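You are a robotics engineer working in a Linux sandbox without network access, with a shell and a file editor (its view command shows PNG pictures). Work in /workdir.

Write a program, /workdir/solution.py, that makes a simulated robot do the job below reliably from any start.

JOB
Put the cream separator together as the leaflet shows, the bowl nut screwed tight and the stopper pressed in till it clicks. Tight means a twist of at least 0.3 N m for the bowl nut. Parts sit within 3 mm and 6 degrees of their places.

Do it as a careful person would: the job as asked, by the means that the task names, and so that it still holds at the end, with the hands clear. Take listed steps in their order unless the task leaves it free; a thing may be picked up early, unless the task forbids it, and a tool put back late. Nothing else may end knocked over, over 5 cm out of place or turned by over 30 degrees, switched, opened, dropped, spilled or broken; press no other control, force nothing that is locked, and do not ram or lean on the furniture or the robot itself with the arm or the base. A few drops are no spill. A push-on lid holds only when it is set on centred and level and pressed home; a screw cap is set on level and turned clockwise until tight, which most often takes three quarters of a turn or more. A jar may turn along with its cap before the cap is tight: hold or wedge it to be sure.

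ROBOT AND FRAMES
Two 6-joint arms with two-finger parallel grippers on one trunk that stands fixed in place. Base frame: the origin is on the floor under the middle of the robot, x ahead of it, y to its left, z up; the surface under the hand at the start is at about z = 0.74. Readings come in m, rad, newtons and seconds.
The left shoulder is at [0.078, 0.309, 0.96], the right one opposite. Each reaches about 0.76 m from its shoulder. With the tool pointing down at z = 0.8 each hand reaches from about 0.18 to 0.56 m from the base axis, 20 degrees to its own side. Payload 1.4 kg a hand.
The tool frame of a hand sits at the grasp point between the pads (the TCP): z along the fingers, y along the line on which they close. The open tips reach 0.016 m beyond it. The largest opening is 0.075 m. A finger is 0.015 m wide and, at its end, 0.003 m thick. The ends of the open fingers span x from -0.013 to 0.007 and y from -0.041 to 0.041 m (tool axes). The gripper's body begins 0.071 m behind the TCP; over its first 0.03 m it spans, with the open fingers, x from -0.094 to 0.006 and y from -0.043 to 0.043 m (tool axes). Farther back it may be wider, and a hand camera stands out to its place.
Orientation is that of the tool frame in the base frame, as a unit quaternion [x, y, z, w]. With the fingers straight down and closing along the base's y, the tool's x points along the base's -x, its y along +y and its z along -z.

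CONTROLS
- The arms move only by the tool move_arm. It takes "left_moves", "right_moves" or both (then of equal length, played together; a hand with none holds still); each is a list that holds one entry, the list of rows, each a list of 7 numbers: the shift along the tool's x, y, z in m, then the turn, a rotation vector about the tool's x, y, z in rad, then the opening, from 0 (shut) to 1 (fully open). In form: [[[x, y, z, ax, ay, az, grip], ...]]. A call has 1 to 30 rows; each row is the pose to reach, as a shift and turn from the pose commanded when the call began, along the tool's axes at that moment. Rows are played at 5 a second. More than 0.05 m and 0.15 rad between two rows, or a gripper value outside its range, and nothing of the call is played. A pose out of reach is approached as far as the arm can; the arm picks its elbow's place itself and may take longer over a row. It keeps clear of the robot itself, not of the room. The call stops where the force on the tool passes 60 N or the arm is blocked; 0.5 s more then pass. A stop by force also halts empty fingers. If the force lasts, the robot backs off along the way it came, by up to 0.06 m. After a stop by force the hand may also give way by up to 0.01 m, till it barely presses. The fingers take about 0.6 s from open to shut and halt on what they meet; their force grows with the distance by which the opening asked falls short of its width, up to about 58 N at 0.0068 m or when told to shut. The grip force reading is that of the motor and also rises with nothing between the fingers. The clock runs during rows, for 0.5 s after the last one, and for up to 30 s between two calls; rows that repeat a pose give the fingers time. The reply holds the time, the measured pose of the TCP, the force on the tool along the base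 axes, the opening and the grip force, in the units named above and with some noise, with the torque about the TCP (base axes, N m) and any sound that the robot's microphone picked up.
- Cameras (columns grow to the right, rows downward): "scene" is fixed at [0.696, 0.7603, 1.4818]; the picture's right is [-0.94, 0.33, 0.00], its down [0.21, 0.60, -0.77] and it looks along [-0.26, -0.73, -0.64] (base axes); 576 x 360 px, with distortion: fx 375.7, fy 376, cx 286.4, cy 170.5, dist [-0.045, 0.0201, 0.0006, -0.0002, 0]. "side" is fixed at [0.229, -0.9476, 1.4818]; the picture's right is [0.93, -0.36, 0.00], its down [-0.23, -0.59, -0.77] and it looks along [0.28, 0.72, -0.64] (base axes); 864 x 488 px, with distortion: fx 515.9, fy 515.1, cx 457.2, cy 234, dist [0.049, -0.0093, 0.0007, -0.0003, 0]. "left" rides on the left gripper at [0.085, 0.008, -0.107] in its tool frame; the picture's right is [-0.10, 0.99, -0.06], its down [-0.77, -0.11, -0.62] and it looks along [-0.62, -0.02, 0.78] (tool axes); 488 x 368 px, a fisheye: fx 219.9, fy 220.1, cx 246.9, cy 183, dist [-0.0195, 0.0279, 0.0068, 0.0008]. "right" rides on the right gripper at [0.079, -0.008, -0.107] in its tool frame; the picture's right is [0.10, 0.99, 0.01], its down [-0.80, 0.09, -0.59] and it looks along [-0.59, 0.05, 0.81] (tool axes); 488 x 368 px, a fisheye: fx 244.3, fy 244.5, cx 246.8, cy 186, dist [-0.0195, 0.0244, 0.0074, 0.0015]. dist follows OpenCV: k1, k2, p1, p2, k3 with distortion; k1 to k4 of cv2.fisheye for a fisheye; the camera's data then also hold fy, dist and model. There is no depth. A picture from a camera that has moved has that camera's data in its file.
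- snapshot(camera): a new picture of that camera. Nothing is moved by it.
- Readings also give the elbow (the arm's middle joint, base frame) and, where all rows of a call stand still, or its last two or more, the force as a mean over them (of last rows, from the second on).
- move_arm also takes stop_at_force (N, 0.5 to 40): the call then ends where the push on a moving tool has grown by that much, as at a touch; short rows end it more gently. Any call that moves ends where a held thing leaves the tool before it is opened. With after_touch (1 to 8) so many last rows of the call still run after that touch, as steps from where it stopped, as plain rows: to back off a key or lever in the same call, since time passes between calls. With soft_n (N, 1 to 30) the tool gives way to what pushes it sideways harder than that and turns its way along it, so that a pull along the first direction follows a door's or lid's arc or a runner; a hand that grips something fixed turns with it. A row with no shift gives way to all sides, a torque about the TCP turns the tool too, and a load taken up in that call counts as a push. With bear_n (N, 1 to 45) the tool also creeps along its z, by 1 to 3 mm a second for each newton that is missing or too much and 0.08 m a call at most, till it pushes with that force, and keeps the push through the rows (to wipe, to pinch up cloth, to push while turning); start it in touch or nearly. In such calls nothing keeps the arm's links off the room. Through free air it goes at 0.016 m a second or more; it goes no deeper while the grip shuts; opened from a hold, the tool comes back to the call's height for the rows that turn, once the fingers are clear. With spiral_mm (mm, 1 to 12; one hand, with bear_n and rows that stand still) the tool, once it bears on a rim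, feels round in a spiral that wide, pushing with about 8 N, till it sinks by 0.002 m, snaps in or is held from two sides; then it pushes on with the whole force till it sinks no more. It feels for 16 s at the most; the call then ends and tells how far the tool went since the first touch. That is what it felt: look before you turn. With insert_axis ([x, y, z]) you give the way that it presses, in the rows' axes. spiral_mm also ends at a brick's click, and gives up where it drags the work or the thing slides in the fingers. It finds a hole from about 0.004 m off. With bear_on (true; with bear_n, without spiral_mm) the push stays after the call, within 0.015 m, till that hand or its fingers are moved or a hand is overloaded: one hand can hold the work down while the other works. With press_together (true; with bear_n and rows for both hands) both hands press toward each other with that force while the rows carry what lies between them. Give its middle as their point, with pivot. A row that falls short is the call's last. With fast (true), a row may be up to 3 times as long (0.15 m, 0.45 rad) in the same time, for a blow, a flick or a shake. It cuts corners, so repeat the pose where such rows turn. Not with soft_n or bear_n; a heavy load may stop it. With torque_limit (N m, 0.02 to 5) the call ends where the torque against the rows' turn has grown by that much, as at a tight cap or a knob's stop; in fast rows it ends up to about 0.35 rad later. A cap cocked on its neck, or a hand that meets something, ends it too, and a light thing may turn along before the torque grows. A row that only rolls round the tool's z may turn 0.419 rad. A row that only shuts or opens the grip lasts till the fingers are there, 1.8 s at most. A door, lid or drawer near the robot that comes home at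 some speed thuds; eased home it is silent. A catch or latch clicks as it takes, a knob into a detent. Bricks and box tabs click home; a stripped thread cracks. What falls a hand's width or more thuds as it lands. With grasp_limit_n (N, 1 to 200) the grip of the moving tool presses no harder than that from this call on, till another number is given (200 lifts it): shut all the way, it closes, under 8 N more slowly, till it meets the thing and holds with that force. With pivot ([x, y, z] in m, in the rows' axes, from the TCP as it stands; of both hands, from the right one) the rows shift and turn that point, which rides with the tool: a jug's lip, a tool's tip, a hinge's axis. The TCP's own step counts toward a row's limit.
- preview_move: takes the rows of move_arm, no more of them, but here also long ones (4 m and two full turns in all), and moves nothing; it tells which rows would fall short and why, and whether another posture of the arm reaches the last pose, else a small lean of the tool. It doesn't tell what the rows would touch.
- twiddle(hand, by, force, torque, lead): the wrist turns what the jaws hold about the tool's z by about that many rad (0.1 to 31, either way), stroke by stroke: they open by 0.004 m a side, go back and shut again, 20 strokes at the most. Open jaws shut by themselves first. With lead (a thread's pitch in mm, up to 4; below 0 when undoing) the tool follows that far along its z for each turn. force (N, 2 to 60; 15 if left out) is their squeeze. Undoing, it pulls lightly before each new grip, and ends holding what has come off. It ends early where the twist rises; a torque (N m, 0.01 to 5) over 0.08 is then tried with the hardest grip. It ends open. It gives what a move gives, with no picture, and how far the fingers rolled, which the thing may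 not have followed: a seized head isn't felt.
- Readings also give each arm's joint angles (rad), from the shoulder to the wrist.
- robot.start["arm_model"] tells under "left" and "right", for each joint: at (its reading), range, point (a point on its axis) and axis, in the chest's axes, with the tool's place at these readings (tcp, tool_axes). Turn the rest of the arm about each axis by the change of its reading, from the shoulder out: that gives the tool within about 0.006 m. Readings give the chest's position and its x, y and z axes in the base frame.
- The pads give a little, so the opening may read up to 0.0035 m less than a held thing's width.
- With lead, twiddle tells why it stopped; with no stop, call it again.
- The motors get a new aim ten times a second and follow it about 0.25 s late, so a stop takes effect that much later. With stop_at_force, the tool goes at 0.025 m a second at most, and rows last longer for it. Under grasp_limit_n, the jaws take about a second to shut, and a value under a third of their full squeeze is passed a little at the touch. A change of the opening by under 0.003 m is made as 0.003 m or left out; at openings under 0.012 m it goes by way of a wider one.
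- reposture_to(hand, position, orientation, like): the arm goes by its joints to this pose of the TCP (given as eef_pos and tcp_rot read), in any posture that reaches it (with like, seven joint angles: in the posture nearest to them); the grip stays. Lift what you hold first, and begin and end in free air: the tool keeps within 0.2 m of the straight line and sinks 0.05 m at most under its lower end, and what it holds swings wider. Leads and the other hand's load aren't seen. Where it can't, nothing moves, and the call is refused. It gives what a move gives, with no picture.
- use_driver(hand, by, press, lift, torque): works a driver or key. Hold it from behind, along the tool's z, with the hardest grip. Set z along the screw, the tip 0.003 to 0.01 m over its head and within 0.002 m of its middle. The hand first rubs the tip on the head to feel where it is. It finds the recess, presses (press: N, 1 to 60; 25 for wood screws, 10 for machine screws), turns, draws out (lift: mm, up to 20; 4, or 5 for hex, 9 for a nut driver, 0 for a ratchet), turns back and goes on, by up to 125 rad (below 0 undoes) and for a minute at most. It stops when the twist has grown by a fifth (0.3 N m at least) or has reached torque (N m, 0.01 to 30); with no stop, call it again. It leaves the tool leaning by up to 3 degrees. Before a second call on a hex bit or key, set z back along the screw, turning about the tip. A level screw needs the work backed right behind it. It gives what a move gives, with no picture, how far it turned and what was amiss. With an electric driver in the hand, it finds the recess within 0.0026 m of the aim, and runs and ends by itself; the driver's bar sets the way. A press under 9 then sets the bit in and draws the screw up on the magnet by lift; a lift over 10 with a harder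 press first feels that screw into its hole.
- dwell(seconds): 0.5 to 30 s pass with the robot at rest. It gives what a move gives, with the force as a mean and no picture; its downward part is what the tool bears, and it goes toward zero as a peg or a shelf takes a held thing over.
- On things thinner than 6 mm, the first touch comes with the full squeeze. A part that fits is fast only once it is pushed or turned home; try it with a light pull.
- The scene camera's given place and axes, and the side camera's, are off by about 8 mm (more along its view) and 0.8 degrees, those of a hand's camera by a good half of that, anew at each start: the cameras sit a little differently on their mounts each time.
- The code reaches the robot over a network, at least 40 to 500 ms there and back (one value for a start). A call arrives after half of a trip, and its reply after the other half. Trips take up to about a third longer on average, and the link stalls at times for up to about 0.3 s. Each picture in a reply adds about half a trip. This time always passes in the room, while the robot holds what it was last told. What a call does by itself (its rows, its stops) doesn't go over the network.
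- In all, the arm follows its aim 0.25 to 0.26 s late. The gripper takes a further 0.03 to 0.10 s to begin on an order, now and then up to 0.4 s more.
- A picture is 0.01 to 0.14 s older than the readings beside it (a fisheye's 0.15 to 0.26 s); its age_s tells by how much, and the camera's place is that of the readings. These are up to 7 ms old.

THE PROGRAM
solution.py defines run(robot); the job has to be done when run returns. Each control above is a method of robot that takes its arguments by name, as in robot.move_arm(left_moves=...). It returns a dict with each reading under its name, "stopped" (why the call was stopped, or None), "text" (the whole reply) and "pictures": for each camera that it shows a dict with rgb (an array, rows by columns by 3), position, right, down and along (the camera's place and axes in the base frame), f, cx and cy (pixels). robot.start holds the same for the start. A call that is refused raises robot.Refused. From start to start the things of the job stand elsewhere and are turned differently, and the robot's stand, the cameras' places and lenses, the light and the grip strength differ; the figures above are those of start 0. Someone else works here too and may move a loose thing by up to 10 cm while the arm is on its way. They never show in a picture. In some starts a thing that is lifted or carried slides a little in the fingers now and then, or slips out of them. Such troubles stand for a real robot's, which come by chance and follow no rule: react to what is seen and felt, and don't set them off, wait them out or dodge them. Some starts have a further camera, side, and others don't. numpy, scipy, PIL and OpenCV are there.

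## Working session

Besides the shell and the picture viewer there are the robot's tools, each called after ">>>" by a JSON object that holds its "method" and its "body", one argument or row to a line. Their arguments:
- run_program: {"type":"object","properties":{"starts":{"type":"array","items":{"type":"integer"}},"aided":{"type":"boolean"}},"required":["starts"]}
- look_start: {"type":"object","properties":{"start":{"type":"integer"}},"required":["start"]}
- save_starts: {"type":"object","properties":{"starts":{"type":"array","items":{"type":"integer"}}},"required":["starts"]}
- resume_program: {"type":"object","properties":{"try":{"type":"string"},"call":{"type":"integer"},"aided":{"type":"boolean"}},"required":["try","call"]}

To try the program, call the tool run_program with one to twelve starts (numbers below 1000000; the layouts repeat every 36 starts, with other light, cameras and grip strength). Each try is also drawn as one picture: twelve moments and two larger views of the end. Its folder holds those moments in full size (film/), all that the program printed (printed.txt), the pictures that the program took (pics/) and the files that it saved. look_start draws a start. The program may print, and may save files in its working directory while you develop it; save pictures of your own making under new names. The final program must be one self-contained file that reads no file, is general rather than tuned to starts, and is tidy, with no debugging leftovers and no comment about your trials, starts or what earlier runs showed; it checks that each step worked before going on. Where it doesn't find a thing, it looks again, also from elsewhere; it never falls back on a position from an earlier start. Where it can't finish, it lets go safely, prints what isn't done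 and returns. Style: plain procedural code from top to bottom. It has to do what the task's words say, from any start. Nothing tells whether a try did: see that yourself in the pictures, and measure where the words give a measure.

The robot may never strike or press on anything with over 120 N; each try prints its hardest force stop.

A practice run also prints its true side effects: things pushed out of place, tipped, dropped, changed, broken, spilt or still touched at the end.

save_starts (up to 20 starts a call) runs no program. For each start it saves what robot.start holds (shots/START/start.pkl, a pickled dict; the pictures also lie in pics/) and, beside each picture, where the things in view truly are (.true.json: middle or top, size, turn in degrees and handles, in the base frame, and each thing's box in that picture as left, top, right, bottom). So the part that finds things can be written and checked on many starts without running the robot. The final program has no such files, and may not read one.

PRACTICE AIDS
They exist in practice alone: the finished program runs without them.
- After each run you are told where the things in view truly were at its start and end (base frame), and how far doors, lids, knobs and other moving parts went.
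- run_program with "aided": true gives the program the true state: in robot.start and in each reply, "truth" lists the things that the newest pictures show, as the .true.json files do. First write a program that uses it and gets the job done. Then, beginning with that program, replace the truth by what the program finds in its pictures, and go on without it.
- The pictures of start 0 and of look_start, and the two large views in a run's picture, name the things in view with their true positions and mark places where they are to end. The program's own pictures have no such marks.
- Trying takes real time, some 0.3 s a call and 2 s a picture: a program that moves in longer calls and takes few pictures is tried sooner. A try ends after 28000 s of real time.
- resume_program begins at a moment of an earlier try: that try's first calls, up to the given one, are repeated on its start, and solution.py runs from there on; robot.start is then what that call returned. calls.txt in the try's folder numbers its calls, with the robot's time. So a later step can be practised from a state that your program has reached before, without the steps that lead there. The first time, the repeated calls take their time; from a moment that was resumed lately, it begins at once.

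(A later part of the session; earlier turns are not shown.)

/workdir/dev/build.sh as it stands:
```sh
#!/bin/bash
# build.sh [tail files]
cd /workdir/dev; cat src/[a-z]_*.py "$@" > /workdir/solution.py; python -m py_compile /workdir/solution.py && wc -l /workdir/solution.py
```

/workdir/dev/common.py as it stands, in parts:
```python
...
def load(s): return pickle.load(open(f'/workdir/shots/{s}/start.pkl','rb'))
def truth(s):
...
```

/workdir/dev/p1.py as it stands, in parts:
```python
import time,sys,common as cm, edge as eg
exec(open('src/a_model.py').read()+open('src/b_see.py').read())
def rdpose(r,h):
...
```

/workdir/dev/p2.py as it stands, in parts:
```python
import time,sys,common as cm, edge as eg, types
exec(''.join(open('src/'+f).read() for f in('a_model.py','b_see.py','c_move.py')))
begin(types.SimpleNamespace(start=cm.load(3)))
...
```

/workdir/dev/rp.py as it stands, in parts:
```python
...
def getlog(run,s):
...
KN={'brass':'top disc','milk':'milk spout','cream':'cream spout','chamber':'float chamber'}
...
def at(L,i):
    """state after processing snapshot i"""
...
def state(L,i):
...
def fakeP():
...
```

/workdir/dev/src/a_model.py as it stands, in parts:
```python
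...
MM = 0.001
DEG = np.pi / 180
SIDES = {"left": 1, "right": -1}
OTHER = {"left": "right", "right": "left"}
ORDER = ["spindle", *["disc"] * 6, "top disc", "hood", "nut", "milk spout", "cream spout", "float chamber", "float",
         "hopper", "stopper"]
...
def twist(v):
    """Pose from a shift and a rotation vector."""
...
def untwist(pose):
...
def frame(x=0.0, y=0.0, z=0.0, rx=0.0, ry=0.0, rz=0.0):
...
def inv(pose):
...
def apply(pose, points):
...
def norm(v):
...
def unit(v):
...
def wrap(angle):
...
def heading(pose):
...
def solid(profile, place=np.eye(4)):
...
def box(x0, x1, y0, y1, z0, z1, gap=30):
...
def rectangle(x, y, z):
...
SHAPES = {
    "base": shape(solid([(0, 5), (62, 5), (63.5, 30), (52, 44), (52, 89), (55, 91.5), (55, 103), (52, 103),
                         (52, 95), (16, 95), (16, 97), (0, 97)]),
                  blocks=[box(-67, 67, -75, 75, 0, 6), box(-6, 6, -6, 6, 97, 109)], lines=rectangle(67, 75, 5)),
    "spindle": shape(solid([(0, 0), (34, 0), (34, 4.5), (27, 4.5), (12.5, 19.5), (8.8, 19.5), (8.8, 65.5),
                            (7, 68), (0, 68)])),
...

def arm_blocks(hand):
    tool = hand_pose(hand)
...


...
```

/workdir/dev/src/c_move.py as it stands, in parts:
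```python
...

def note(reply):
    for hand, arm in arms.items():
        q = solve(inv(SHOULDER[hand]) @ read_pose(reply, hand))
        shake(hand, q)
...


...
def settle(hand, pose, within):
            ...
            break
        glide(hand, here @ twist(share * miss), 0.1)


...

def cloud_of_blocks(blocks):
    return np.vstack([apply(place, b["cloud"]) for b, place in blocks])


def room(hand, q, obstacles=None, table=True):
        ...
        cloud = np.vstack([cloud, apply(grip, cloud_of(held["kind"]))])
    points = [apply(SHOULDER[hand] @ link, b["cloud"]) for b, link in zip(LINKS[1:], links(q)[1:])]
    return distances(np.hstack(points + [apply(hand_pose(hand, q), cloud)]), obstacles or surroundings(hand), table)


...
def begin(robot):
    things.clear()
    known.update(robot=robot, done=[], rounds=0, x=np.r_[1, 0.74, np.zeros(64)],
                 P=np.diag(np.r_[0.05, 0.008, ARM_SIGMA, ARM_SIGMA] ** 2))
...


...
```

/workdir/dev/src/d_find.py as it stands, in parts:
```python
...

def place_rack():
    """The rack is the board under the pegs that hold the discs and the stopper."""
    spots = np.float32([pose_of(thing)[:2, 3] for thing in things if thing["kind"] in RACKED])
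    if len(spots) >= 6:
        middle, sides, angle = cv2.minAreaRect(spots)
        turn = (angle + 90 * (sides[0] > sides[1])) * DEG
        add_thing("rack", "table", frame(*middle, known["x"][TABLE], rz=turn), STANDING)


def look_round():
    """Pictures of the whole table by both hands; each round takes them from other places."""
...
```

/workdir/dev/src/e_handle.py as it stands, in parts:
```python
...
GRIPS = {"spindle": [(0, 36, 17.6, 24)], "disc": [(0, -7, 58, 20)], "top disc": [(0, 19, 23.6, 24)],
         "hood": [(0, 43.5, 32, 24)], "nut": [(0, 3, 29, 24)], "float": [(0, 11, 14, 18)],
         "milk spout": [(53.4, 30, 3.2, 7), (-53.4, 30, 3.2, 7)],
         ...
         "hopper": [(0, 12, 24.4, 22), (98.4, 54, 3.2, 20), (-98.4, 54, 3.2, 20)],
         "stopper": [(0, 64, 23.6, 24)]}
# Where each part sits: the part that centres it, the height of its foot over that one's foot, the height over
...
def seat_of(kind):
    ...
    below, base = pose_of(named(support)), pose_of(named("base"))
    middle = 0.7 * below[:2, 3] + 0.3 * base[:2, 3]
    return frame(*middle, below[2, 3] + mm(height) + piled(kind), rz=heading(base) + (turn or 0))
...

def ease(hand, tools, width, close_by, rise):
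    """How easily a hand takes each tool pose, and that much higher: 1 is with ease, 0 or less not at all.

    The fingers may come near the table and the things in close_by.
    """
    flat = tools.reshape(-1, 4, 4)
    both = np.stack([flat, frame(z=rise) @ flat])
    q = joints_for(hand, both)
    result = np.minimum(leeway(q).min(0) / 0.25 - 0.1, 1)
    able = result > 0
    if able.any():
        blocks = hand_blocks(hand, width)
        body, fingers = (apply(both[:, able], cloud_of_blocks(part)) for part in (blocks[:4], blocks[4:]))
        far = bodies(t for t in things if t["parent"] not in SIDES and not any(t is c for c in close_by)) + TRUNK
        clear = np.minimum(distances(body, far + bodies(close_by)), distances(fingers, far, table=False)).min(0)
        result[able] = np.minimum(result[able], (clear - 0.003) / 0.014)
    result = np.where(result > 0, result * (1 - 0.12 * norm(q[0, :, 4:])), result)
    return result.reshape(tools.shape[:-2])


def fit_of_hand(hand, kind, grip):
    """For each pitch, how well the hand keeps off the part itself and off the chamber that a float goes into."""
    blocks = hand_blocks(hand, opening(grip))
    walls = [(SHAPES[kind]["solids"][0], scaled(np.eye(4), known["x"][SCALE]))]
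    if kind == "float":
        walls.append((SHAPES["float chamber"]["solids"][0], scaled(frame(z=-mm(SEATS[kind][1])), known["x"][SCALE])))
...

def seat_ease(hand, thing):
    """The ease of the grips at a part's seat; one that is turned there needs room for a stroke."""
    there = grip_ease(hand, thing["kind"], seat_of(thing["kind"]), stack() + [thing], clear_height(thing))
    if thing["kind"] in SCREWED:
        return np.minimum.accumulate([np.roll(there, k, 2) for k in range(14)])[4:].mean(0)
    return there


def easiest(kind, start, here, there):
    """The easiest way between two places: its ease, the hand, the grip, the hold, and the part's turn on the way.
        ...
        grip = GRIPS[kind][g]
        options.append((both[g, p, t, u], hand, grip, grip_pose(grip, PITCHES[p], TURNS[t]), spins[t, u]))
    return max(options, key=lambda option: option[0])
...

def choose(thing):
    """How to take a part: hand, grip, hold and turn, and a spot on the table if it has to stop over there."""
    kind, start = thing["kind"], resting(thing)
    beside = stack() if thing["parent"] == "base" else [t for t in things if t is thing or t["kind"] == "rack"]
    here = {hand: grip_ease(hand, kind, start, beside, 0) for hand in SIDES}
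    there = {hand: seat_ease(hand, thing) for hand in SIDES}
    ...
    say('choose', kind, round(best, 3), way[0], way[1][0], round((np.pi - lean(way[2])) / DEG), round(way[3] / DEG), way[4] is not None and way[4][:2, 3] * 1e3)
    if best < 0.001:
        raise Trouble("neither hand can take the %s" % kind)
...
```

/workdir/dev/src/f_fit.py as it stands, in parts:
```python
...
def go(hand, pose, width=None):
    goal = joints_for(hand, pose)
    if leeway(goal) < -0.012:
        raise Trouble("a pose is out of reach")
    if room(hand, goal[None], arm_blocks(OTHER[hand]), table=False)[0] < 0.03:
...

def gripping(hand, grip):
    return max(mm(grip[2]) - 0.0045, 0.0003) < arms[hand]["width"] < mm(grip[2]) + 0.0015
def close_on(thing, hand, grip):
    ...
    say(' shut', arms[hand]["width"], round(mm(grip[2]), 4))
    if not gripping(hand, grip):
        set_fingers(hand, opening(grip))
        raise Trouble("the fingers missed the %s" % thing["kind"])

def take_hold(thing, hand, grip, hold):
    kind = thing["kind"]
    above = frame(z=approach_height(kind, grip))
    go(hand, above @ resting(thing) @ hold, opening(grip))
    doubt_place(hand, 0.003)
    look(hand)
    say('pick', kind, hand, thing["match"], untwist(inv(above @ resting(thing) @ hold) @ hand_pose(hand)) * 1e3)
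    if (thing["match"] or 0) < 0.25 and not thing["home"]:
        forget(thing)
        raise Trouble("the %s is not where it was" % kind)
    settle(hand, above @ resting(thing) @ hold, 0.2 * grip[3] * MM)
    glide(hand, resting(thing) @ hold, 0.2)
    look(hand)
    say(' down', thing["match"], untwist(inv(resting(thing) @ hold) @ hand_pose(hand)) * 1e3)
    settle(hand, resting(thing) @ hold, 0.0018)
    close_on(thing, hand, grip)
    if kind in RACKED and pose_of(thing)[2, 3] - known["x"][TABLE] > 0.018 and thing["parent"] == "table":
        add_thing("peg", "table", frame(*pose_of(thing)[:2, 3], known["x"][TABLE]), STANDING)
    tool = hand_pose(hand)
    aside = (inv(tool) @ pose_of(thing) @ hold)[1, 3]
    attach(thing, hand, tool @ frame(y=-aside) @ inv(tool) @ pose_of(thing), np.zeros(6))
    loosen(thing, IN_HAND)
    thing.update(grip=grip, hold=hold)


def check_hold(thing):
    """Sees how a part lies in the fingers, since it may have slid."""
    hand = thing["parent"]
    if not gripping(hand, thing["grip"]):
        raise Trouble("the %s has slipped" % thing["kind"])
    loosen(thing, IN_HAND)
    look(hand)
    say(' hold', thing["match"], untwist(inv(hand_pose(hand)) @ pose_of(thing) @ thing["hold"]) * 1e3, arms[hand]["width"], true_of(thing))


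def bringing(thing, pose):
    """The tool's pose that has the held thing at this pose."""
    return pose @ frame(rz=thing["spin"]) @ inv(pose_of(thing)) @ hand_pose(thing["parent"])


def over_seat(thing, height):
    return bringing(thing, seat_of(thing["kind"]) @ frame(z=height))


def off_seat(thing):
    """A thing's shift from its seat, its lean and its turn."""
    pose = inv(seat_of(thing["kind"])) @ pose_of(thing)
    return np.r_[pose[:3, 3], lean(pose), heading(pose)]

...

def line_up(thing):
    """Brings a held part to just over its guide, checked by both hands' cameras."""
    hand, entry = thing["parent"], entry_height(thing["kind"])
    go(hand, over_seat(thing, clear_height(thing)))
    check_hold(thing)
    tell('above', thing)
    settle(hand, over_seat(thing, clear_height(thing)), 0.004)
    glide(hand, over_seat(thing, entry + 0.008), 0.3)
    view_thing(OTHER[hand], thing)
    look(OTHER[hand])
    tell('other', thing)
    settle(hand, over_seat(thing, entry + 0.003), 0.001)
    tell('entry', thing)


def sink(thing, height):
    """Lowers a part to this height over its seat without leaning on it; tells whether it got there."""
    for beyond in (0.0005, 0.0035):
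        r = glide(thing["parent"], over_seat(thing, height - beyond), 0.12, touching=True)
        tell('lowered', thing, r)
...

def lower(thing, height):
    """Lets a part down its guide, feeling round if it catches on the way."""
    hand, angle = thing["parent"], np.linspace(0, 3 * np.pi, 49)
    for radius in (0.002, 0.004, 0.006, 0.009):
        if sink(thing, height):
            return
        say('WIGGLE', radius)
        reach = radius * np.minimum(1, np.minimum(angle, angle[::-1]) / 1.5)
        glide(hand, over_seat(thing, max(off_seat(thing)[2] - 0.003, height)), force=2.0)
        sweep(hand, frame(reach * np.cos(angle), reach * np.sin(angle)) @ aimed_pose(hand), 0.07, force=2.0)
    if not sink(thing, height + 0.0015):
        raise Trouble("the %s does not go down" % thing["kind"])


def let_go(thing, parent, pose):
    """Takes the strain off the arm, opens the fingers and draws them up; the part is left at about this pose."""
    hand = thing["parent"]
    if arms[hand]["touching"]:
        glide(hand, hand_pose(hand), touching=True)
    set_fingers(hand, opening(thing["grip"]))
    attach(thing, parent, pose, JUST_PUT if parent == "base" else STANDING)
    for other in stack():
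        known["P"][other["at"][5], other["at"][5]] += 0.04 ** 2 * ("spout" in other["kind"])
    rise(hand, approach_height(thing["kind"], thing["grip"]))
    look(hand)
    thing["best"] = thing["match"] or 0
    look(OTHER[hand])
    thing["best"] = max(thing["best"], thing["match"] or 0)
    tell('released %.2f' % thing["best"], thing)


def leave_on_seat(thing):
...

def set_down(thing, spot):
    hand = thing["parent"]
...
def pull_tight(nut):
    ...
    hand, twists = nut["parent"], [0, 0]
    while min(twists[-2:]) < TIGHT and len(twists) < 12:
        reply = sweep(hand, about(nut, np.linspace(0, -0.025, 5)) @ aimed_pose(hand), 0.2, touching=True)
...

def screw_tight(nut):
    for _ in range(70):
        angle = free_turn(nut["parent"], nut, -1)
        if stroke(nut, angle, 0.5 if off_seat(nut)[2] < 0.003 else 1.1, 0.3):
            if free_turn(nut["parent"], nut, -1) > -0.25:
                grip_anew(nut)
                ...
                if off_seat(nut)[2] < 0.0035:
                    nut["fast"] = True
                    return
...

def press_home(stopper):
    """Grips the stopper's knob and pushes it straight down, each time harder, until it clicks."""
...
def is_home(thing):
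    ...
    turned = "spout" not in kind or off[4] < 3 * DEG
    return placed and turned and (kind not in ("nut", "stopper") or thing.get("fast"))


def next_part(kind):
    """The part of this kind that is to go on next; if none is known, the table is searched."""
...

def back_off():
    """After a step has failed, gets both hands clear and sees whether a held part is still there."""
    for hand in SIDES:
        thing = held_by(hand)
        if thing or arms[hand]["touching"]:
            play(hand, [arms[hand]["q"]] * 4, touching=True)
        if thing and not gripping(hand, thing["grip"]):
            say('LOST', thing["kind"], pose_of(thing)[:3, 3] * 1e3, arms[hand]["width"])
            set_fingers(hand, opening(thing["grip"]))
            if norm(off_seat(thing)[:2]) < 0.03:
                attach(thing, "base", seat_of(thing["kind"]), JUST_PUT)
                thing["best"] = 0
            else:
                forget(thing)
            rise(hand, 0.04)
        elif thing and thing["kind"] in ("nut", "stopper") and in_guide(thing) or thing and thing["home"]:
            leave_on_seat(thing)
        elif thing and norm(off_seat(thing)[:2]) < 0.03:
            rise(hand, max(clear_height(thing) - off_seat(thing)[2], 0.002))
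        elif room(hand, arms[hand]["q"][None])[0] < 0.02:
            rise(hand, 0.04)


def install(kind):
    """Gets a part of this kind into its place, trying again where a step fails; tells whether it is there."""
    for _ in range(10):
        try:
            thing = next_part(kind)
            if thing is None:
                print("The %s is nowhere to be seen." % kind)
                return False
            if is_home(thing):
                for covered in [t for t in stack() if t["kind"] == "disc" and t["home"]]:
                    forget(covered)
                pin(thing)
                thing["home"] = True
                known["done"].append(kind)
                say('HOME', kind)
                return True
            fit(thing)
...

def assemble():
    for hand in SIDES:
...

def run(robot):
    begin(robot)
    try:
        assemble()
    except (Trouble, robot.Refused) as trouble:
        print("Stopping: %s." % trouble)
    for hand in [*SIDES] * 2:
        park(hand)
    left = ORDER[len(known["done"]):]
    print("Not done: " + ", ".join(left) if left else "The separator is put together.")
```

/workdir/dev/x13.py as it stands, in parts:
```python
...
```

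View /workdir/pics/a.png

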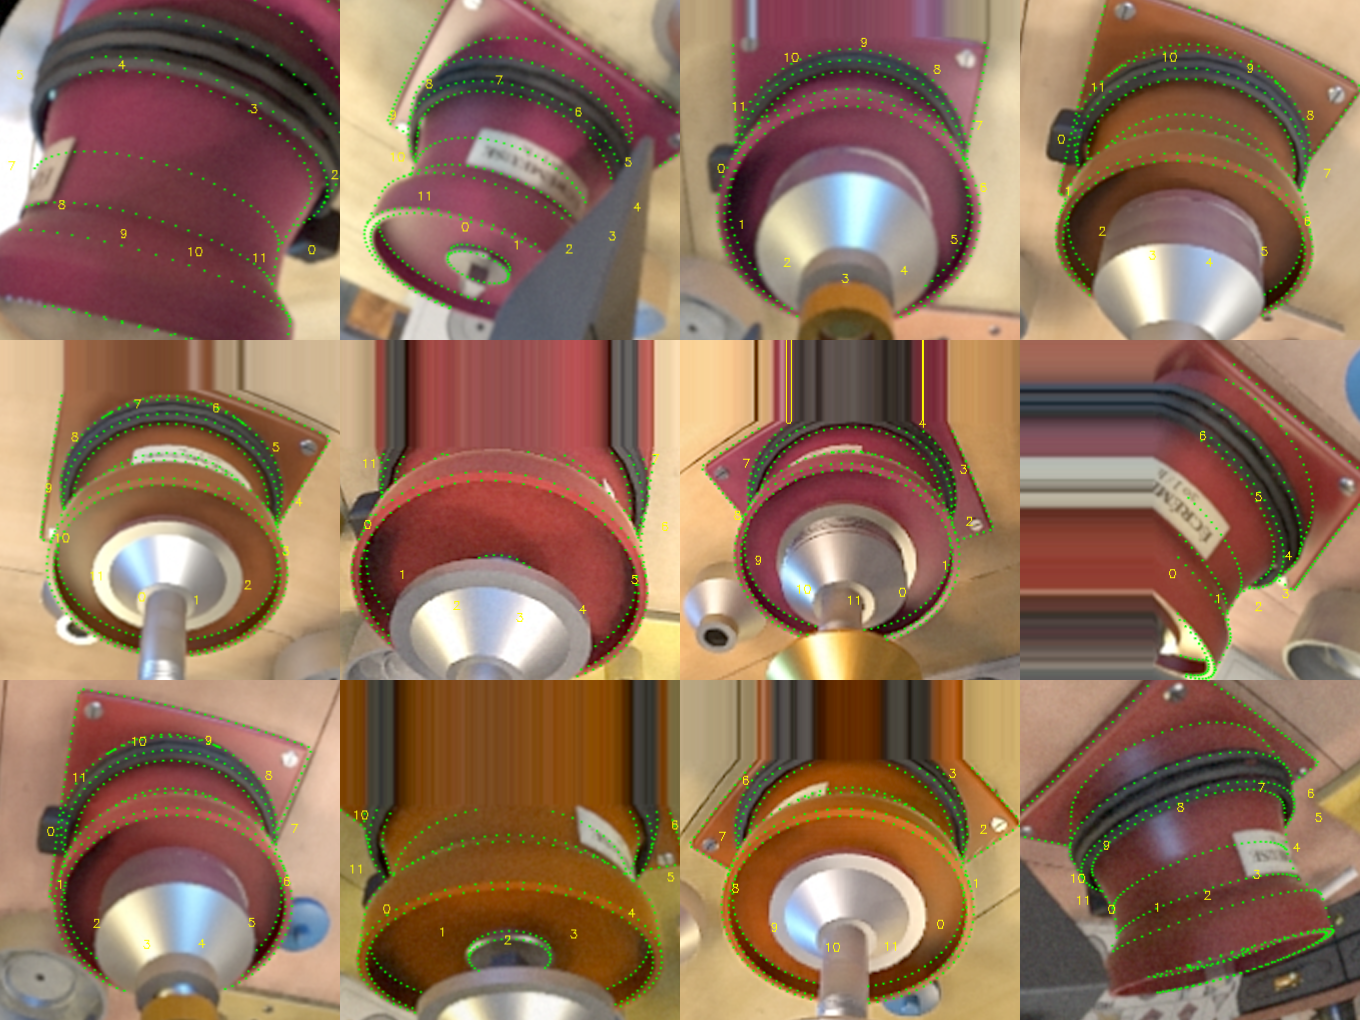

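```bash
cd /workdir/dev; cp -r src src_018; cat > ed.py <<'E'
def sub(f,a,b):
    f='/workdir/dev/src/'+f; s=open(f).read(); assert s.count(a)==1,(f,s.count(a),a); open(f,'w').write(s.replace(a,b))
def fn(f,name,text):
    """replace a top-level function"""
    f='/workdir/dev/src/'+f; s=open(f).read(); a=s.index('\ndef %s('%name)+1; b=s.find('\n\n\n',a); b=len(s)-1 if b<0 else b
    open(f,'w').write(s[:a]+text.strip('\n')+s[b:] if text else s[:a]+s[b+3:])
E
python - <<'E'
from ed import *
s=open('src/a_model.py').read(); a=s.index('    "base": shape('); b=s.index('    "spindle": shape')
s=s[:a]+'''    "base": shape(solid([(0, 6.5), (59.6, 6.5), (64, 27.5), (60, 39.5), (54, 39.5), (46.6, 61), (47, 76), (55, 86.7),
                         (55, 103.2), (51.9, 103.2), (51.9, 94), (15, 94), (15, 97.5), (0, 97.5)]),
                  blocks=[box(-68, 68, -75, 75, 0, 6.5), box(-6, 6, -6, 6, 97, 109), box(54, 75, -14, 14, 36, 56)],
                  lines=rectangle(68, 75, 6.5)),
'''+s[b:]; open('src/a_model.py','w').write(s)
fn('a_model.py','arm_blocks','''
def link_blocks(hand, q):
    c = known["x"][ARM[hand]]
    return [(b, SHOULDER[hand] @ twist(c[11:17]) @ link) for b, link in zip(LINKS, links(q + c[:6]))]


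def arm_blocks(hand):
    tool, arm = hand_pose(hand), arms[hand]
    return link_blocks(hand, arm["q"]) + [(b, tool @ place) for b, place in hand_blocks(hand, arm["width"])]
''')
fn('c_move.py','cloud_of_blocks','''
def cloud_of_blocks(blocks):
    return np.concatenate([apply(place, b["cloud"]) for b, place in blocks], -2)
''')
sub('c_move.py','''    points = [apply(SHOULDER[hand] @ link, b["cloud"]) for b, link in zip(LINKS[1:], links(q)[1:])]
    return distances(np.hstack(points + [apply(hand_pose(hand, q), cloud)]), obstacles or surroundings(hand), table)''',
'''    points = np.hstack([cloud_of_blocks(link_blocks(hand, q)[1:]), apply(hand_pose(hand, q), cloud)])
    return distances(points, obstacles or surroundings(hand), table)''')
sub('c_move.py','''def note(reply):
''','''def note(reply):
    known["clicks"] += any(sound in reply["text"].partition("heard")[2] for sound in ("snap", "click"))
''')
sub('c_move.py','done=[], rounds=0,','done=[], shunned=[], rounds=0, clicks=0,')
fn('d_find.py','take_in','''
def take_in(picture):
    """Updates all things near the camera. The first one fixes the camera, so others lead if the rest fit badly."""
    eye = camera_pose(picture["hand"])[:3, 3]
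    for thing in things:
        thing["match"] = None
    near = [t for t in things if t["kind"] in ("base", *ORDER) and norm(pose_of(t)[:3, 3] - eye) < 0.5]
    near.sort(key=lambda t: norm(pose_of(t)[:3, 3] - eye) / radius_of(t["kind"]))
    trials, before = [], snapshot_of_knowledge()
    for lead in range(4):
        restore(before)
        for thing in near[lead:lead + 1] + near[:lead] + near[lead + 1:]:
            thing["match"] = sight(picture, thing)
        near = [t for t in near if lead or t["match"] is not None]
        matches = [t["match"] or 0 for t in near]
        trials.append((sum(matches), snapshot_of_knowledge()))
        if lead + 1 >= len(near) or min(matches[:5]) > 0.35:
            break
    restore(max(trials, key=lambda trial: trial[0])[1])
''')
E
cat > w1.py <<'E'
exec(open('rp.py').read())
np.set_printoptions(precision=1); ims=[]
for s,i,k in ((100,302,'nut'),(103,649,'float'),(105,521,'float'),(102,256,'hood'),(102,100,''),(102,130,'')):
    L=getlog(18,s)
    while L[i][0]!='snapshot': i-=1
    p=at(L,i); state(L,i); fakeP(); h=p['hand']; doubt_place(h,.003); eye=camera_pose(h)[:3,3]; t=time.time(); take_in(p); print(s,time.time()-t,(camera_pose(h)[:3,3]-eye)*1e3,[(t['kind'],round(float(t['match']),2)) for t in things if t['match'] is not None])
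E
python w1.py; cat p3.py
```

```text
100 0.10373520851135254 [-0.4 -0.4  0.4] [('base', 0.38), ('float', 0.68), ('nut', 0.86)]
103 0.12365579605102539 [-0.5  0.7  0.1] [('base', 0.38), ('float', 0.69)]
105 0.16372275352478027 [-0.  -0.3 -0. ] [('base', 0.39), ('hopper', 0.38), ('stopper', 0.35), ('float', 0.66)]
102 0.6601524353027344 [-1.5 -2.6  1.3] [('base', 0.37), ('hopper', 0.62), ('top disc', 0.46), ('hood', 0.62), ('spindle', 0.23)]
102 0.14516258239746094 [ 0.9 -0.  -2. ] [('base', 0.54), ('disc', 0.39), ('disc', 0.42), ('stopper', 0.39), ('spindle', 0.66), ('nut', 0.81)]
102 0.19063544273376465 [ 0.3 -0.6  0.1] [('base', 0.66), ('float chamber', 0.57), ('disc', 0.49), ('disc', 0.64), ('hood', 0.64), ('spindle', 0.63)]
exec(open('rp.py').read())
np.set_printoptions(precision=1)
for a in sys.argv[1:]:
    run,st=a.split(':'); L=getlog(run,st); pictures=survey_pics(L); look_round=lambda:pictures; O=[]
    def say(k,l): O.append('%s %s'%(k[:7],'/'.join('%.0f'%(100*(x[0] if k!='base' else x)) for x in l[:2])))
    t0=time.time(); survey(); u=known['x'][2:66]/np.r_[ARM_SIGMA,ARM_SIGMA]
    print(a,'%.0fs'%(time.time()-t0),'chi %.0f max %.1f'%(u@u,abs(u).max()),*O); compare(L[0][2]['truth'])
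    if named('leaflet') and named('rack'): print('   leaflet',pose_of(named('leaflet'))[:2,3]*1e3,round(heading(pose_of(named('leaflet')))/DEG),round(named('leaflet')['size'],2),'rack',pose_of(named('rack'))[:2,3]*1e3,round(heading(pose_of(named('rack')))/DEG))
ims=[]
for p in pictures: recall(p); ims.append(overlay(p,1))
cm.save('a.png',cm.sheet(ims,4))
```

```bash
cd /workdir/dev; python - <<'E'
from ed import *
fn('c_move.py','room','''
def held_cloud(hand):
    """Points, in the tool's frame, on what a hand holds."""
    thing = held_by(hand)
    if not thing:
        return np.zeros((0, 3))
    return apply(inv(hand_pose(hand)) @ scaled(pose_of(thing), size_of(thing)), cloud_of(thing["kind"]))


def room(hand, q, obstacles=None, table=True):
    """Clearance of the arm, and of what it holds, at each of these joint poses."""
    cloud = np.vstack([cloud_of_blocks(hand_blocks(hand, arms[hand]["width"])), held_cloud(hand)])
    points = np.hstack([cloud_of_blocks(link_blocks(hand, q)[1:]), apply(hand_pose(hand, q), cloud)])
    return distances(points, obstacles or surroundings(hand), table)
''')
sub('e_handle.py','"float": [(0, 11, 14, 18)]','"float": [(0, 12, 13.6, 18)]')
sub('e_handle.py','"stopper": [(0, 64, 23.6, 24)]','"stopper": [(0, 64, 23.4, 24)]')
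sub('e_handle.py','middle = 0.7 * below[:2, 3] + 0.3 * base[:2, 3]','middle = below[:2, 3] + np.clip(base[:2, 3] - below[:2, 3], -0.0004, 0.0004)')
fn('e_handle.py','ease','''
def ease(hand, tools, width, close_by, rise):
    """How easily a hand takes each tool pose, and that much higher: 1 is with ease, 0 or less not at all.

    The fingers, and what they hold, may come near the table and the things in close_by.
    """
    flat = tools.reshape(-1, 4, 4)
    both = np.stack([flat, frame(z=rise) @ flat])
    q = joints_for(hand, both)
    spare = np.minimum(leeway(q), (q[..., 2] - LOWEST[2]) / 2).min(0)
    result = np.interp(spare, [-1, 0, 0.04, 0.28], [-1, 0, 0.05, 1])
    able = result > 0
    if able.any():
        blocks = hand_blocks(hand, width)
        body = apply(both[:, able], cloud_of_blocks(blocks[:4]))
        fingers = apply(both[:, able], np.vstack([cloud_of_blocks(blocks[4:]), held_cloud(hand)]))
        arm = cloud_of_blocks(link_blocks(hand, q[:, able])[1:])
        far = bodies(t for t in things if t["parent"] not in SIDES and not any(t is c for c in close_by)) + TRUNK
        every = far + bodies(close_by)
        clear = np.min([distances(body, every), distances(arm, every) - 0.006, distances(fingers, far, False)], (0, 1))
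        result[able] = np.minimum(result[able], np.interp(clear, [-0.1, 0, 0.004, 0.017], [-1, 0, 0.04, 1]))
    for failed in [goal for arm, goal in known["shunned"] if arm == hand]:
        result *= 1 - 0.9 * np.exp(-4 * norm(q[1] - failed) ** 2) * (result > 0)
    return (result * (1 - 0.12 * norm(q[0, :, 4:]) * (result > 0))).reshape(tools.shape[:-2])
''')
fn('e_handle.py','seat_ease','''
def seat_ease(hand, thing):
    """The ease of the grips at a part's seat; one that is turned there needs room for a stroke."""
    kind = thing["kind"]
    there = grip_ease(hand, kind, seat_of(kind), stack() + [thing], entry_height(kind) + 0.014)
    if kind in SCREWED:
        return np.minimum.accumulate([np.roll(there, k, 2) for k in range(14)])[4:].mean(0)
    return there
''')
sub('e_handle.py','''    beside = stack() if thing["parent"] == "base" else [t for t in things if t is thing or t["kind"] == "rack"]
''','''    beside = stack() if thing["parent"] == "base" else [thing] + under(start)
''')
sub('e_handle.py','''def choose(thing):''','''def under(pose):
    """The rack and the peg on which a part at this pose stands, if it does."""
    if pose[2, 3] < known["x"][TABLE] + 0.005:
        return []
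    return [t for t in things
            if t["kind"] == "rack" or t["kind"] == "peg" and norm(pose_of(t)[:2, 3] - pose[:2, 3]) < 0.015]


def best_place(thing, places, close_by, rise, enough):
    """Of these places for a held part, one that suits the arm, or None; turns it there no more than need be."""
    spins = wrap(TURNS)
    tools = bringing(thing, places[:, None] @ frame(rz=spins))
    easy = ease(thing["parent"], tools, opening(thing["grip"]), close_by, rise).clip(0, enough) * np.exp(-abs(spins))
    if not easy.any():
        return None
    place, turn = np.unravel_index(easy.argmax(), easy.shape)
    thing["spin"] += spins[turn]
    if turn: say('RESPIN', spins[turn] / DEG, easy.max())
    return places[place]


def choose(thing):''')
sub('e_handle.py','if best < 0.001:','if best < 0.0002:')

sub('f_fit.py','''    goal = joints_for(hand, pose)
''','''    goal = joints_for(hand, pose)
    known["goal"] = hand, goal
''')
sub('c_move.py','shunned=[],','shunned=[], goal=(None, None),')
fn('f_fit.py','gripping','''
def gripping(hand):
    return arms[hand]["width"] > 0.0003 and arms[hand]["order"] == 0
''')
sub('f_fit.py','''    if not gripping(hand, grip):
        set_fingers''','''    if not (gripping(hand) and -0.0045 < arms[hand]["width"] - mm(grip[2]) < 0.0015):
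        set_fingers''')
fn('f_fit.py','take_hold','''
def take_hold(thing, hand, grip, hold):
    kind = thing["kind"]
    above = frame(z=approach_height(kind, grip))
    go(hand, above @ resting(thing) @ hold, opening(grip))
    doubt_place(hand, 0.002)
    look(hand)
    say('pick', kind, hand, thing["match"], untwist(inv(above @ resting(thing) @ hold) @ hand_pose(hand)) * 1e3)
    if (thing["match"] or 0) < 0.25 and not thing["home"]:
        forget(thing)
        raise Trouble("the %s is not where it was" % kind)
    settle(hand, above @ resting(thing) @ hold, 0.2 * grip[3] * MM)
    glide(hand, resting(thing) @ hold, 0.2)
    look(hand)
    say(' down', thing["match"], untwist(inv(resting(thing) @ hold) @ hand_pose(hand)) * 1e3)
    if (hand_pose(hand) - resting(thing) @ hold)[2, 3] > 0.007:
        raise Trouble("the fingers do not get down round the %s" % kind)
    settle(hand, resting(thing) @ hold, 0.0018)
    close_on(thing, hand, grip)
    if thing["parent"] == "table":
        thing["origin"] = resting(thing)
    tool = hand_pose(hand)
    aside = (inv(tool) @ pose_of(thing) @ hold)[1, 3]
    attach(thing, hand, tool @ frame(y=-aside) @ inv(tool) @ pose_of(thing), np.zeros(6))
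    loosen(thing, IN_HAND / 2)
    thing.update(grip=grip, hold=hold, lifted=False, mishaps=0)
''')
fn('f_fit.py','check_hold','''
def check_hold(thing):
    """Sees how a part lies in the fingers, since it may have slid; tells whether it is still held well."""
    hand = thing["parent"]
    if not gripping(hand):
        raise Trouble("the %s has slipped out" % thing["kind"])
    held = inv(hand_pose(hand)) @ pose_of(thing)
    loosen(thing, IN_HAND)
    picture = look(hand)
    trials, tool, pads = [(thing["match"] or 0, snapshot_of_knowledge())], hand_pose(hand), frame(z=0.0095)
    if trials[0][0] < 0.36:
        for slide, swing in itertools.product(np.arange(0, 0.04, 0.008), np.arange(-0.6, 0.7, 0.3)):
            restore(trials[0][1])
            slid = inv(tool) @ frame(z=-slide) @ tool @ held
            attach(thing, hand, tool @ pads @ frame(ry=swing) @ inv(pads) @ slid, np.zeros(6))
            loosen(thing, IN_HAND * 2.5)
            trials.append(((sight(picture, thing) or 0) - 0.07, snapshot_of_knowledge()))
        restore(max(trials, key=lambda trial: trial[0])[1])
        say('WIDE', max(t[0] for t in trials))
    moved = untwist(inv(hand_pose(hand)) @ pose_of(thing) @ thing["hold"])
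    say(' hold', thing["match"], moved * 1e3, arms[hand]["width"], true_of(thing))
    return norm(moved[:3]) < 0.012 and norm(moved[3:]) < 0.25
''')
fn('f_fit.py','line_up','''
def line_up(thing):
    """Brings a held part to just over its guide, checked by both hands' cameras."""
    hand, entry = thing["parent"], entry_height(thing["kind"])
    heights = np.linspace(clear_height(thing), entry + 0.01, 9)
    height = heights[np.minimum(leeway(joints_for(hand, over_seat(thing, heights))), 0.1).argmax()]
    go(hand, over_seat(thing, height))
    check_hold(thing)
    tell('above', thing)
    settle(hand, over_seat(thing, min(height, entry + 0.02)), 0.004)
    glide(hand, over_seat(thing, entry + 0.008), 0.3)
    view_thing(OTHER[hand], thing)
    look(OTHER[hand])
    tell('other', thing)
    if (thing["match"] or 0) < 0.25:
        check_hold(thing)
    settle(hand, over_seat(thing, entry + 0.003), 0.001)
    tell('entry', thing)
''')
sub('c_move.py','glide(hand, here @ twist(share * miss), 0.1)','glide(hand, here @ twist(share * miss), 0.1 + 3 * norm(miss[:3]))')
fn('f_fit.py','lower','''
def lower(thing, height):
    """Lets a part down its guide; if it catches on the way, looks again and feels round."""
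    hand, angle = thing["parent"], np.linspace(0, 3 * np.pi, 49)
    for radius in (0, 0.002, 0.004, 0, 0.006, 0.009):
        if sink(thing, height):
            return
        say('WIGGLE', radius)
        if radius:
            reach = radius * np.minimum(1, np.minimum(angle, angle[::-1]) / 1.5)
            glide(hand, over_seat(thing, max(off_seat(thing)[2] - 0.003, height)), force=2.0)
            sweep(hand, frame(reach * np.cos(angle), reach * np.sin(angle)) @ aimed_pose(hand), 0.07, force=2.0)
        else:
            glide(hand, over_seat(thing, off_seat(thing)[2] + 0.002), 0.1)
            check_hold(thing)
            look(OTHER[hand])
            tell('relook', thing)
    if not sink(thing, height + 0.0015):
        raise Trouble("the %s does not go down" % thing["kind"])


def jostle():
    """Allows for each ring of the separator having shifted and turned a little, with all that rests on it."""
    rings = [thing for kind in ORDER[ORDER.index("milk spout"):] for thing in stack() if thing["kind"] == kind]
    for level in range(len(rings)):
        spread = np.zeros((3, len(known["x"])))
        for thing in rings[level:]:
            spread[:2, thing["at"][:3]] = 0.0004 * pose_of(thing)[:2, :3]
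            spread[2, thing["at"][5]] = 0.04 * ("spout" in thing["kind"])
        known["P"] += spread.T @ spread
''')
sub('f_fit.py','''    for other in stack():
        known["P"][other["at"][5], other["at"][5]] += 0.04 ** 2 * ("spout" in other["kind"])
''','''    jostle()
''')
fn('f_fit.py','set_down','''
def set_down(thing, spot=None):
    """Puts a held part on this spot; failing that, a disc goes back on its peg and another part on a free spot."""
    hand, place = thing["parent"], None
    if spot is None and "disc" in thing["kind"]:
        spot = thing["origin"]
    if spot is not None:
        place = best_place(thing, spot[None], under(spot), 0.03, 0.02)
    if place is None:
        place = best_place(thing, free_spots(thing), [], 0.03, 0.5)
    if place is None:
        raise Trouble("there is no place to put the %s down" % thing["kind"])
    if norm(pose_of(thing)[:3, 3] - place[:3, 3]) > 0.035:
        go(hand, bringing(thing, frame(z=0.03) @ place))
        check_hold(thing)
    settle(hand, bringing(thing, frame(z=max(pose_of(thing)[2, 3] - place[2, 3], 0.005)) @ place), 0.002)
    glide(hand, bringing(thing, frame(z=-0.003) @ place), 0.15, touching=True)
    let_go(thing, "table", frame(*pose_of(thing)[:2, 3], place[2, 3], rz=heading(pose_of(thing))))
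''')
sub('f_fit.py','''def screw_tight(nut):
''','''def screw_tight(nut):
    nut.update(lifted=False, spin=off_seat(nut)[4])
''')
fn('f_fit.py','press_home','''
def take_knob(stopper, push):
    grip = GRIPS["stopper"][0]
    take_hold(stopper, *best_hold(stopper, grip, grip_pose(grip, PITCHES[:, None], TURNS).reshape(-1, 4, 4), push))
    return stopper["parent"]


def press_home(stopper):
    """Grips the stopper's knob and pushes it straight down, each time harder, until it clicks."""
    hand = take_knob(stopper, 50)
    play(hand, [arms[hand]["aim"]] * 5, force=14.0)
    for peak in range(19, 56, 5):
        if known["clicked"] or off_seat(stopper)[2] < -0.025:
            break
        ramp = np.arange(14, peak + 1, 5)
        reply = play(hand, [arms[hand]["q"]] * (2 * len(ramp) + 1), force=np.r_[ramp, peak, ramp[::-1]])
        tell('press %d w %.4f' % (peak, arms[hand]["width"]), stopper, reply)
    play(hand, [arms[hand]["q"]] * 3, force=6.0)
    play(hand, [arms[hand]["q"]] * 3, touching=True)
    tell('relaxed', stopper)
    leave_on_seat(stopper)


def off_axis(thing):
    return pose_of(thing)[:2, 3] - pose_of(named("base"))[:2, 3]


def centre(stopper):
    """Draws the hopper, by its stopper, back over the base's axis; the rings' play adds up."""
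    hand = take_knob(stopper, 0)
    goal = off_axis(stopper) - off_axis(named("hopper"))
    for _ in range(8):
        miss = goal - off_axis(stopper)
        if norm(miss) > 0.0007:
            r = glide(hand, frame(*unit(miss) * 0.0015) @ aimed_pose(hand), 0.1, touching=True)
            say('  centre', miss * 1e3, r[hand + '_contact_force'])
    for kind in ("float chamber", "float", "hopper"):
        attach(named(kind), "base", frame(*-off_axis(named(kind))) @ pose_of(named(kind)), SEATED * 2)
    leave_on_seat(stopper)
''')
sub('c_move.py','known["clicks"] += any(','known["clicked"] |= any(')
sub('c_move.py','clicks=0,','clicked=False,\n                ')
fn('f_fit.py','fit','''
def pick(thing):
    """Takes a part up, and puts it down again if it slides or has to stop over for another grip."""
    hand, grip, hold, thing["spin"], spot = choose(thing)
    on_table = thing["parent"] == "table"
    take_hold(thing, hand, grip, hold)
    thing["lifted"] = True
    rise(hand, 0.035 if on_table else clear_height(thing))
    if not check_hold(thing) and on_table:
        say('SLID')
        thing["spin"], spot = 0, thing["origin"]
    if spot is not None:
        set_down(thing, spot)


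def fit(thing):
    """Takes a held part to its seat, or puts it down if this grip will not do."""
    kind = thing["kind"]
    if thing["mishaps"] > 2 or best_place(thing, seat_of(kind)[None], stack(), entry_height(kind) + 0.01, 0.02) is None:
        return set_down(thing)
    line_up(thing)
    if kind == "spindle":
        turn_onto_shaft(thing)
    elif kind == "nut":
        lower(thing, entry_height("nut"))
        screw_tight(thing)
    elif kind == "float":
        settle(thing["parent"], over_seat(thing, 0.0025), 0.0007)
        tell('hover', thing)
    else:
        lower(thing, {"disc": 0.014, "stopper": 0.007}.get(kind, 0))
    return leave_on_seat(thing)


def advance(thing):
    """Does the next step for a part that is not yet in its place."""
    entered = thing["parent"] == "base" and in_guide(thing)
    if thing["parent"] in SIDES:
        fit(thing)
    elif entered and thing["kind"] == "stopper":
        press_home(thing)
    elif entered and thing["kind"] == "nut":
        take_hold(thing, *choose(thing)[:3])
        screw_tight(thing)
        leave_on_seat(thing)
    else:
        pick(thing)
''')
sub('f_fit.py','''    return placed and turned and (kind not in ("nut", "stopper") or thing.get("fast"))''',
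'''    return placed and turned and {"nut": thing.get("tight"), "stopper": known["clicked"]}.get(kind, True)''')
sub('f_fit.py','nut["fast"] = True','nut["tight"] = True')
sub('f_fit.py','len(twists) < 12','len(twists) < 14')
sub('f_fit.py','free_turn(nut["parent"], nut, -1) > -0.25','free_turn(nut["parent"], nut, -1) > -0.3')
fn('f_fit.py','back_off','''
def back_off():
    """After a step has failed, gets both hands clear and sees whether a held part is still there."""
    for hand in SIDES:
        thing = held_by(hand)
        if thing or arms[hand]["touching"]:
            play(hand, [arms[hand]["q"]] * 4, touching=True)
        at_seat = thing and norm(off_seat(thing)[:2]) < 0.03
        if thing and not gripping(hand):
            say('LOST', thing["kind"], pose_of(thing)[:3, 3] * 1e3, arms[hand]["width"])
            attach(thing, "base", seat_of(thing["kind"]), JUST_PUT)
            thing["best"] = 0
            if not at_seat:
                forget(thing)
            set_fingers(hand, opening(thing["grip"]))
            rise(hand, 0.04)
        elif at_seat and not thing["lifted"]:
            leave_on_seat(thing)
        elif thing:
            thing["mishaps"] += 1
            rise(hand, max(clear_height(thing) - off_seat(thing)[2], 0.002) if at_seat else 0.02)
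        elif room(hand, arms[hand]["q"][None])[0] < 0.02:
            rise(hand, 0.04)


def attempt(step, *arguments):
    """Does a step and gives its result; if it fails, the hands back off and that posture is shunned for a while."""
    try:
        if known["stuck"]:
            back_off()
            known["stuck"] = False
        return step(*arguments)
    except (Trouble, known["robot"].Refused) as trouble:
        say('TROUBLE', trouble)
        print("A step failed: %s." % str(trouble).split(";")[0])
        known["shunned"].append(known["goal"])
        known["stuck"] = True
        return None
''')
sub('c_move.py','clicked=False,','clicked=False, stuck=False,')
fn('f_fit.py','install','''
def work_on(kind):
    """Does one step towards getting a part of this kind into its place; tells whether it is there."""
    loose = [thing for thing in things if thing["kind"] == kind and not thing["home"]]
    if missing(kind) and not any(thing["parent"] != "table" for thing in loose):
        return survey()
    thing = max(loose, key=lambda thing: (thing["parent"] != "table", pose_of(thing)[0, 3]))
    if not is_home(thing):
        return advance(thing)
    for covered in [t for t in stack() if t["kind"] == "disc" and t["home"]]:
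        forget(covered)
    pin(thing)
    thing["home"] = True
    known["done"].append(kind)
    say('HOME', kind)
    return True


def true_up(closely):
    """Corrects a spout that has been dragged round, or the hopper if it is off the axis; tells whether all was well."""
    spouts = [thing for kind in ("milk spout", "cream spout") for thing in stack() if thing["kind"] == kind]
    for hand, spout in zip(SIDES, spouts):
        if closely or abs(off_seat(spout)[4]) > 3 * DEG:
            pipe_pose = scaled(pose_of(spout), size_of(spout)) @ SHAPES[spout["kind"]]["solids"][1]["place"]
            view(hand, apply(pipe_pose, np.outer(np.linspace(0, 0.07, 8), [0, 0, 1])), [spout], 0.4)
            jostle()
            look(hand)
            tell('check ' + spout["kind"], spout)
    for spout in spouts:
        if abs(off_seat(spout)[4]) > 3.5 * DEG:
            return straighten(spout)
    say('axis', *[(off_axis(t) * 1e3) for t in stack()])
    if known["done"] == ORDER and norm(off_axis(named("hopper"))) > 0.002:
        return centre(named("stopper"))
    return True
''')
fn('f_fit.py','next_part','')
fn('f_fit.py','assemble','''
def get_ready():
    for hand in SIDES:
        if hand_pose(hand)[2, 3] < 0.97:
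            rise(hand, 0.99 - hand_pose(hand)[2, 3], 1.0)
    survey()
    return not any(map(missing, ORDER))


def install(kind):
    """Gets a part of this kind into its place, trying again where a step fails; tells whether it is there."""
    known.update(shunned=[], clicked=False)
    rounds = known["rounds"]
    for _ in range(24):
        if attempt(work_on, kind):
            return True
        if known["rounds"] > rounds + 4 or len(known["shunned"]) > 9:
            break
    return False


def clear_hands():
    for hand in SIDES:
        if held_by(hand):
            set_down(held_by(hand))
    for hand in [*SIDES] * 2:
        park(hand)
    return True
''')
fn('f_fit.py','run','''
def run(robot):
    begin(robot)
    true = True
    any(attempt(get_ready) for _ in range(3))
    for kind in ORDER:
        if not install(kind):
            break
        true = any(attempt(true_up, tries or kind == "stopper") for tries in range(6))
    any(attempt(clear_hands) for _ in range(4))
    left = ORDER[len(known["done"]):] + ["lining up the spouts and the hopper"] * (not true)
    print("Not done: " + ", ".join(left) if left else "The separator is put together.")
''')
fn('d_find.py','place_rack','''
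def place_rack():
    """The rack is a board with a peg for each disc and for the stopper."""
    poses = [pose_of(thing) for thing in things if thing["kind"] in RACKED]
    spots = np.float32([pose[:2, 3] for pose in poses if pose[2, 3] > known["x"][TABLE] + 0.018])
    if len(spots) >= 6:
        middle, sides, angle = cv2.minAreaRect(spots)
        turn = (angle + 90 * (sides[0] > sides[1])) * DEG
        add_thing("rack", "table", frame(*middle, known["x"][TABLE], rz=turn), STANDING)
''')
sub('f_fit.py','''        thing["origin"] = resting(thing)
''','''        thing["origin"] = spot = resting(thing)
        if kind in RACKED and spot[2, 3] > known["x"][TABLE] + 0.018 and len(under(spot)) < 2:
            add_thing("peg", "table", frame(*spot[:2, 3], known["x"][TABLE]), STANDING)
''')
E
cat > q3.py <<'E'
exec(open('rp.py').read())
O=[]
def say(*a): O.append(a)
def setup(s):
    R=types.SimpleNamespace(start=cm.load(s)); begin(R); tr=cm.truth(s); T,k=eg.things(tr); D=dict(T); yaw=(tr[-1]['yaw']+90)*DEG; z=D['hopper'][2]
    known['x'][:2]=k,z; S=frame(*D['stopper'][:2],z,rz=yaw)
    add_thing('base','table',S@frame(.075*k,-.145*k),STANDING); add_thing('rack','table',S@frame(-.0415*k,.1195*k),STANDING); add_thing('leaflet','table',S@frame(.275*k,.03),STANDING)
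    for (n,c),t in zip(T,tr): add_thing(KN.get(n,n),'table',frame(*c,rz=t['yaw']*DEG),STANDING)
    known["area"] = cv2.convexHull(np.float32([pose_of(thing)[:2, 3] for thing in things]))
if __name__=='__main__':
  for s in map(int,sys.argv[1:]):
    setup(s); o=[]; t0=time.time()
    for kind in ORDER:
        T=[t for t in things if t['kind']==kind and t['parent']=='table']
        if not T: o.append(kind+'?'); add_thing(kind,'base',seat_of(kind),STANDING); known['done'].append(kind); continue
        t=max(T,key=lambda t:pose_of(t)[0,3])
        try: choose(t)
        except Trouble: pass
        b=O[-1]
        if b[2]<.1 or kind=='stopper': o.append('%s %s%d:%.0f%s%s'%(kind[:7],b[3][0].upper(),b[5],b[2]*1000,'(%d)'%b[6] if 'spout' in kind and b[6] else '',' relay' if b[7] is not False else ''))
        if kind in RACKED: add_thing("peg", "table", frame(*pose_of(t)[:2, 3], known["x"][TABLE]), STANDING)
        attach(t,'base',seat_of(kind),STANDING); known['done'].append(kind)
    def take_hold(*a): raise Trouble
    for f,a in ((take_knob,(named('stopper'),50)),(straighten,(named('milk spout'),)),(straighten,(named('cream spout'),))):
        try: f(*a)
        except Trouble: b=O[-1]; o.append('| %s%.0f:%.0f'%(b[3][0].upper(),b[4],b[2]*1000))
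    print(s,'%.0fs'%(time.time()-t0),*o,flush=True)
E
python q3.py $(seq 0 17) > f1.txt 2>&1 & python q3.py $(seq 18 35) > f2.txt 2>&1; wait; cat f1.txt f2.txt
```

```text
0 9s cream s L45:34 relay hopper R40:76 stopper L65:180 | R50:383 | L55:170 | R55:163
1 6s milk sp L50:33(-30) stopper L50:225 | R25:499 | L55:193 | R55:157
2 6s cream s L45:28(38) stopper L55:214 | R40:423 | L55:188 | R55:156
3 6s stopper L40:265 | R40:425 | L55:163 | R55:191
4 5s stopper L45:245 | L40:427 | L55:161 | R55:186
5 6s stopper L45:245 | R30:471 | L55:181 | R55:168
6 10s cream s L50:41 relay stopper L50:220 | R45:386 | L55:168 | R55:172
7 7s stopper L50:225 | R25:493 | L55:194 | R55:158
8 5s float c L50:96 hopper R50:68 stopper L60:192 | R50:371 | L55:159 | R55:180
9 6s stopper L50:216 | R45:393 | L55:193 | R55:153
10 6s milk sp L50:27(45) stopper R40:212 | R35:422 | L55:207 | R55:144
11 6s stopper L35:273 | L25:493 | L55:160 | R55:175
12 8s stopper L45:245 | R25:495 | L55:259 | R55:142
13 6s stopper L55:202 | R30:466 | L55:195 | R55:150
14 7s stopper L35:267 | R30:462 | L55:169 | R55:187
15 7s stopper L40:265 | R25:495 | L55:195 | R55:164
16 7s disc L5:87 float L50:66 stopper L40:258 | R25:496 | L55:120 | R55:155
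17 5s milk sp R40:81 stopper L40:261 | L35:425 | L55:166 | R55:181
18 12s cream s L40:42 relay stopper L45:244 | L45:387 | L55:152 | R55:195
19 10s nut R50:3 stopper L45:234 | R45:402 | L55:159 | R55:184
20 5s cream s L40:29(-45) stopper L45:248 | L40:427 | L55:175 | R55:170
21 5s stopper L50:225 | R40:412 | L55:196 | R55:153
22 10s nut R35:34 milk sp L40:43 relay stopper L55:211 | R45:386 | L50:174 | R55:167
23 6s stopper L40:265 | R30:468 | L55:179 | R55:176
24 7s disc R45:55 milk sp L50:72 float c R50:94 stopper R40:213 | R30:469 | L50:227 | R55:143
25 5s stopper L40:261 | L35:434 | L55:161 | R55:183
26 7s stopper L50:225 | R25:493 | L55:193 | R55:156
27 6s stopper R40:208 | R35:436 | L55:200 | R55:147
28 6s stopper L35:278 | L25:498 | L55:171 | R55:179
29 9s nut R40:0 float R50:61 hopper R45:60 stopper L60:197 | R45:387 | L55:184 | R55:154
30 6s milk sp R40:81 stopper L35:278 | L30:472 | L55:156 | R55:189
31 8s cream s L50:41 stopper R45:204 | R25:486 | L55:198 | R55:149
32 7s spindle R55:29 stopper L35:278 | L30:470 | L55:202 | R55:160
33 6s stopper L35:268 | L30:464 | L55:157 | R55:166
34 5s stopper R40:225 | R25:495 | L55:210 | R55:142
35 4s stopper L55:216 | R35:445 | L55:206 | R55:146
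```

```bash
cd /workdir/dev; python - <<'E'
from ed import *
sub('e_handle.py','"nut": [(0, 3, 29, 24)]','"nut": [(0, 3, 29, 24), (0, 7, 29, 16)]')
sub('e_handle.py','''    if kind in SCREWED:
''','''    if kind in SCREWED:
        there[1:] = 0
''')
sub('e_handle.py','one that is turned there needs room for a stroke','one that is turned there needs the firmest and room for a stroke')
sub('e_handle.py','''options.append((both[g, p, t, u], hand''','''options.append((both[g, p, t, u], hand''')
E
python q3.py 29 19 22; cat > w1.py <<'E'
exec(open('rp.py').read())
L=cm.log(18,101); state(L,299); choose(named('nut'))
L=cm.log(18,100); state(L,655); choose(named('stopper'))
L=cm.log(18,24); state(L,436); h,g,hold,sp,_=choose(named('nut'))
E
python w1.py; echo "run=logged(run)" > x13.py; bash build.sh tlog.py x13.py; python -m pyflakes /workdir/solution.py 2>&1 | head
```

```text
29 7s nut R40:0 float R50:61 hopper R45:60 stopper L60:197 | R45:387 | L55:184 | R55:154
19 10s nut R50:8 relay stopper L45:234 | R45:402 | L55:159 | R55:184
22 7s nut R35:34 milk sp L40:43 relay stopper L55:211 | R45:386 | L50:174 | R55:167
choose nut 0.0 right 0 40 75 False
2019 /workdir/solution.py
python3.13: No module named pyflakesTraceback (most recent call last):
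  File "/workdir/dev/w1.py", line 2, in <module>
    L=cm.log(18,101); state(L,299); choose(named('nut'))
                                    ~~~~~~^^^^^^^^^^^^^^
  File "<string>", line 1367, in choose
Trouble: neither hand can take the nut
```

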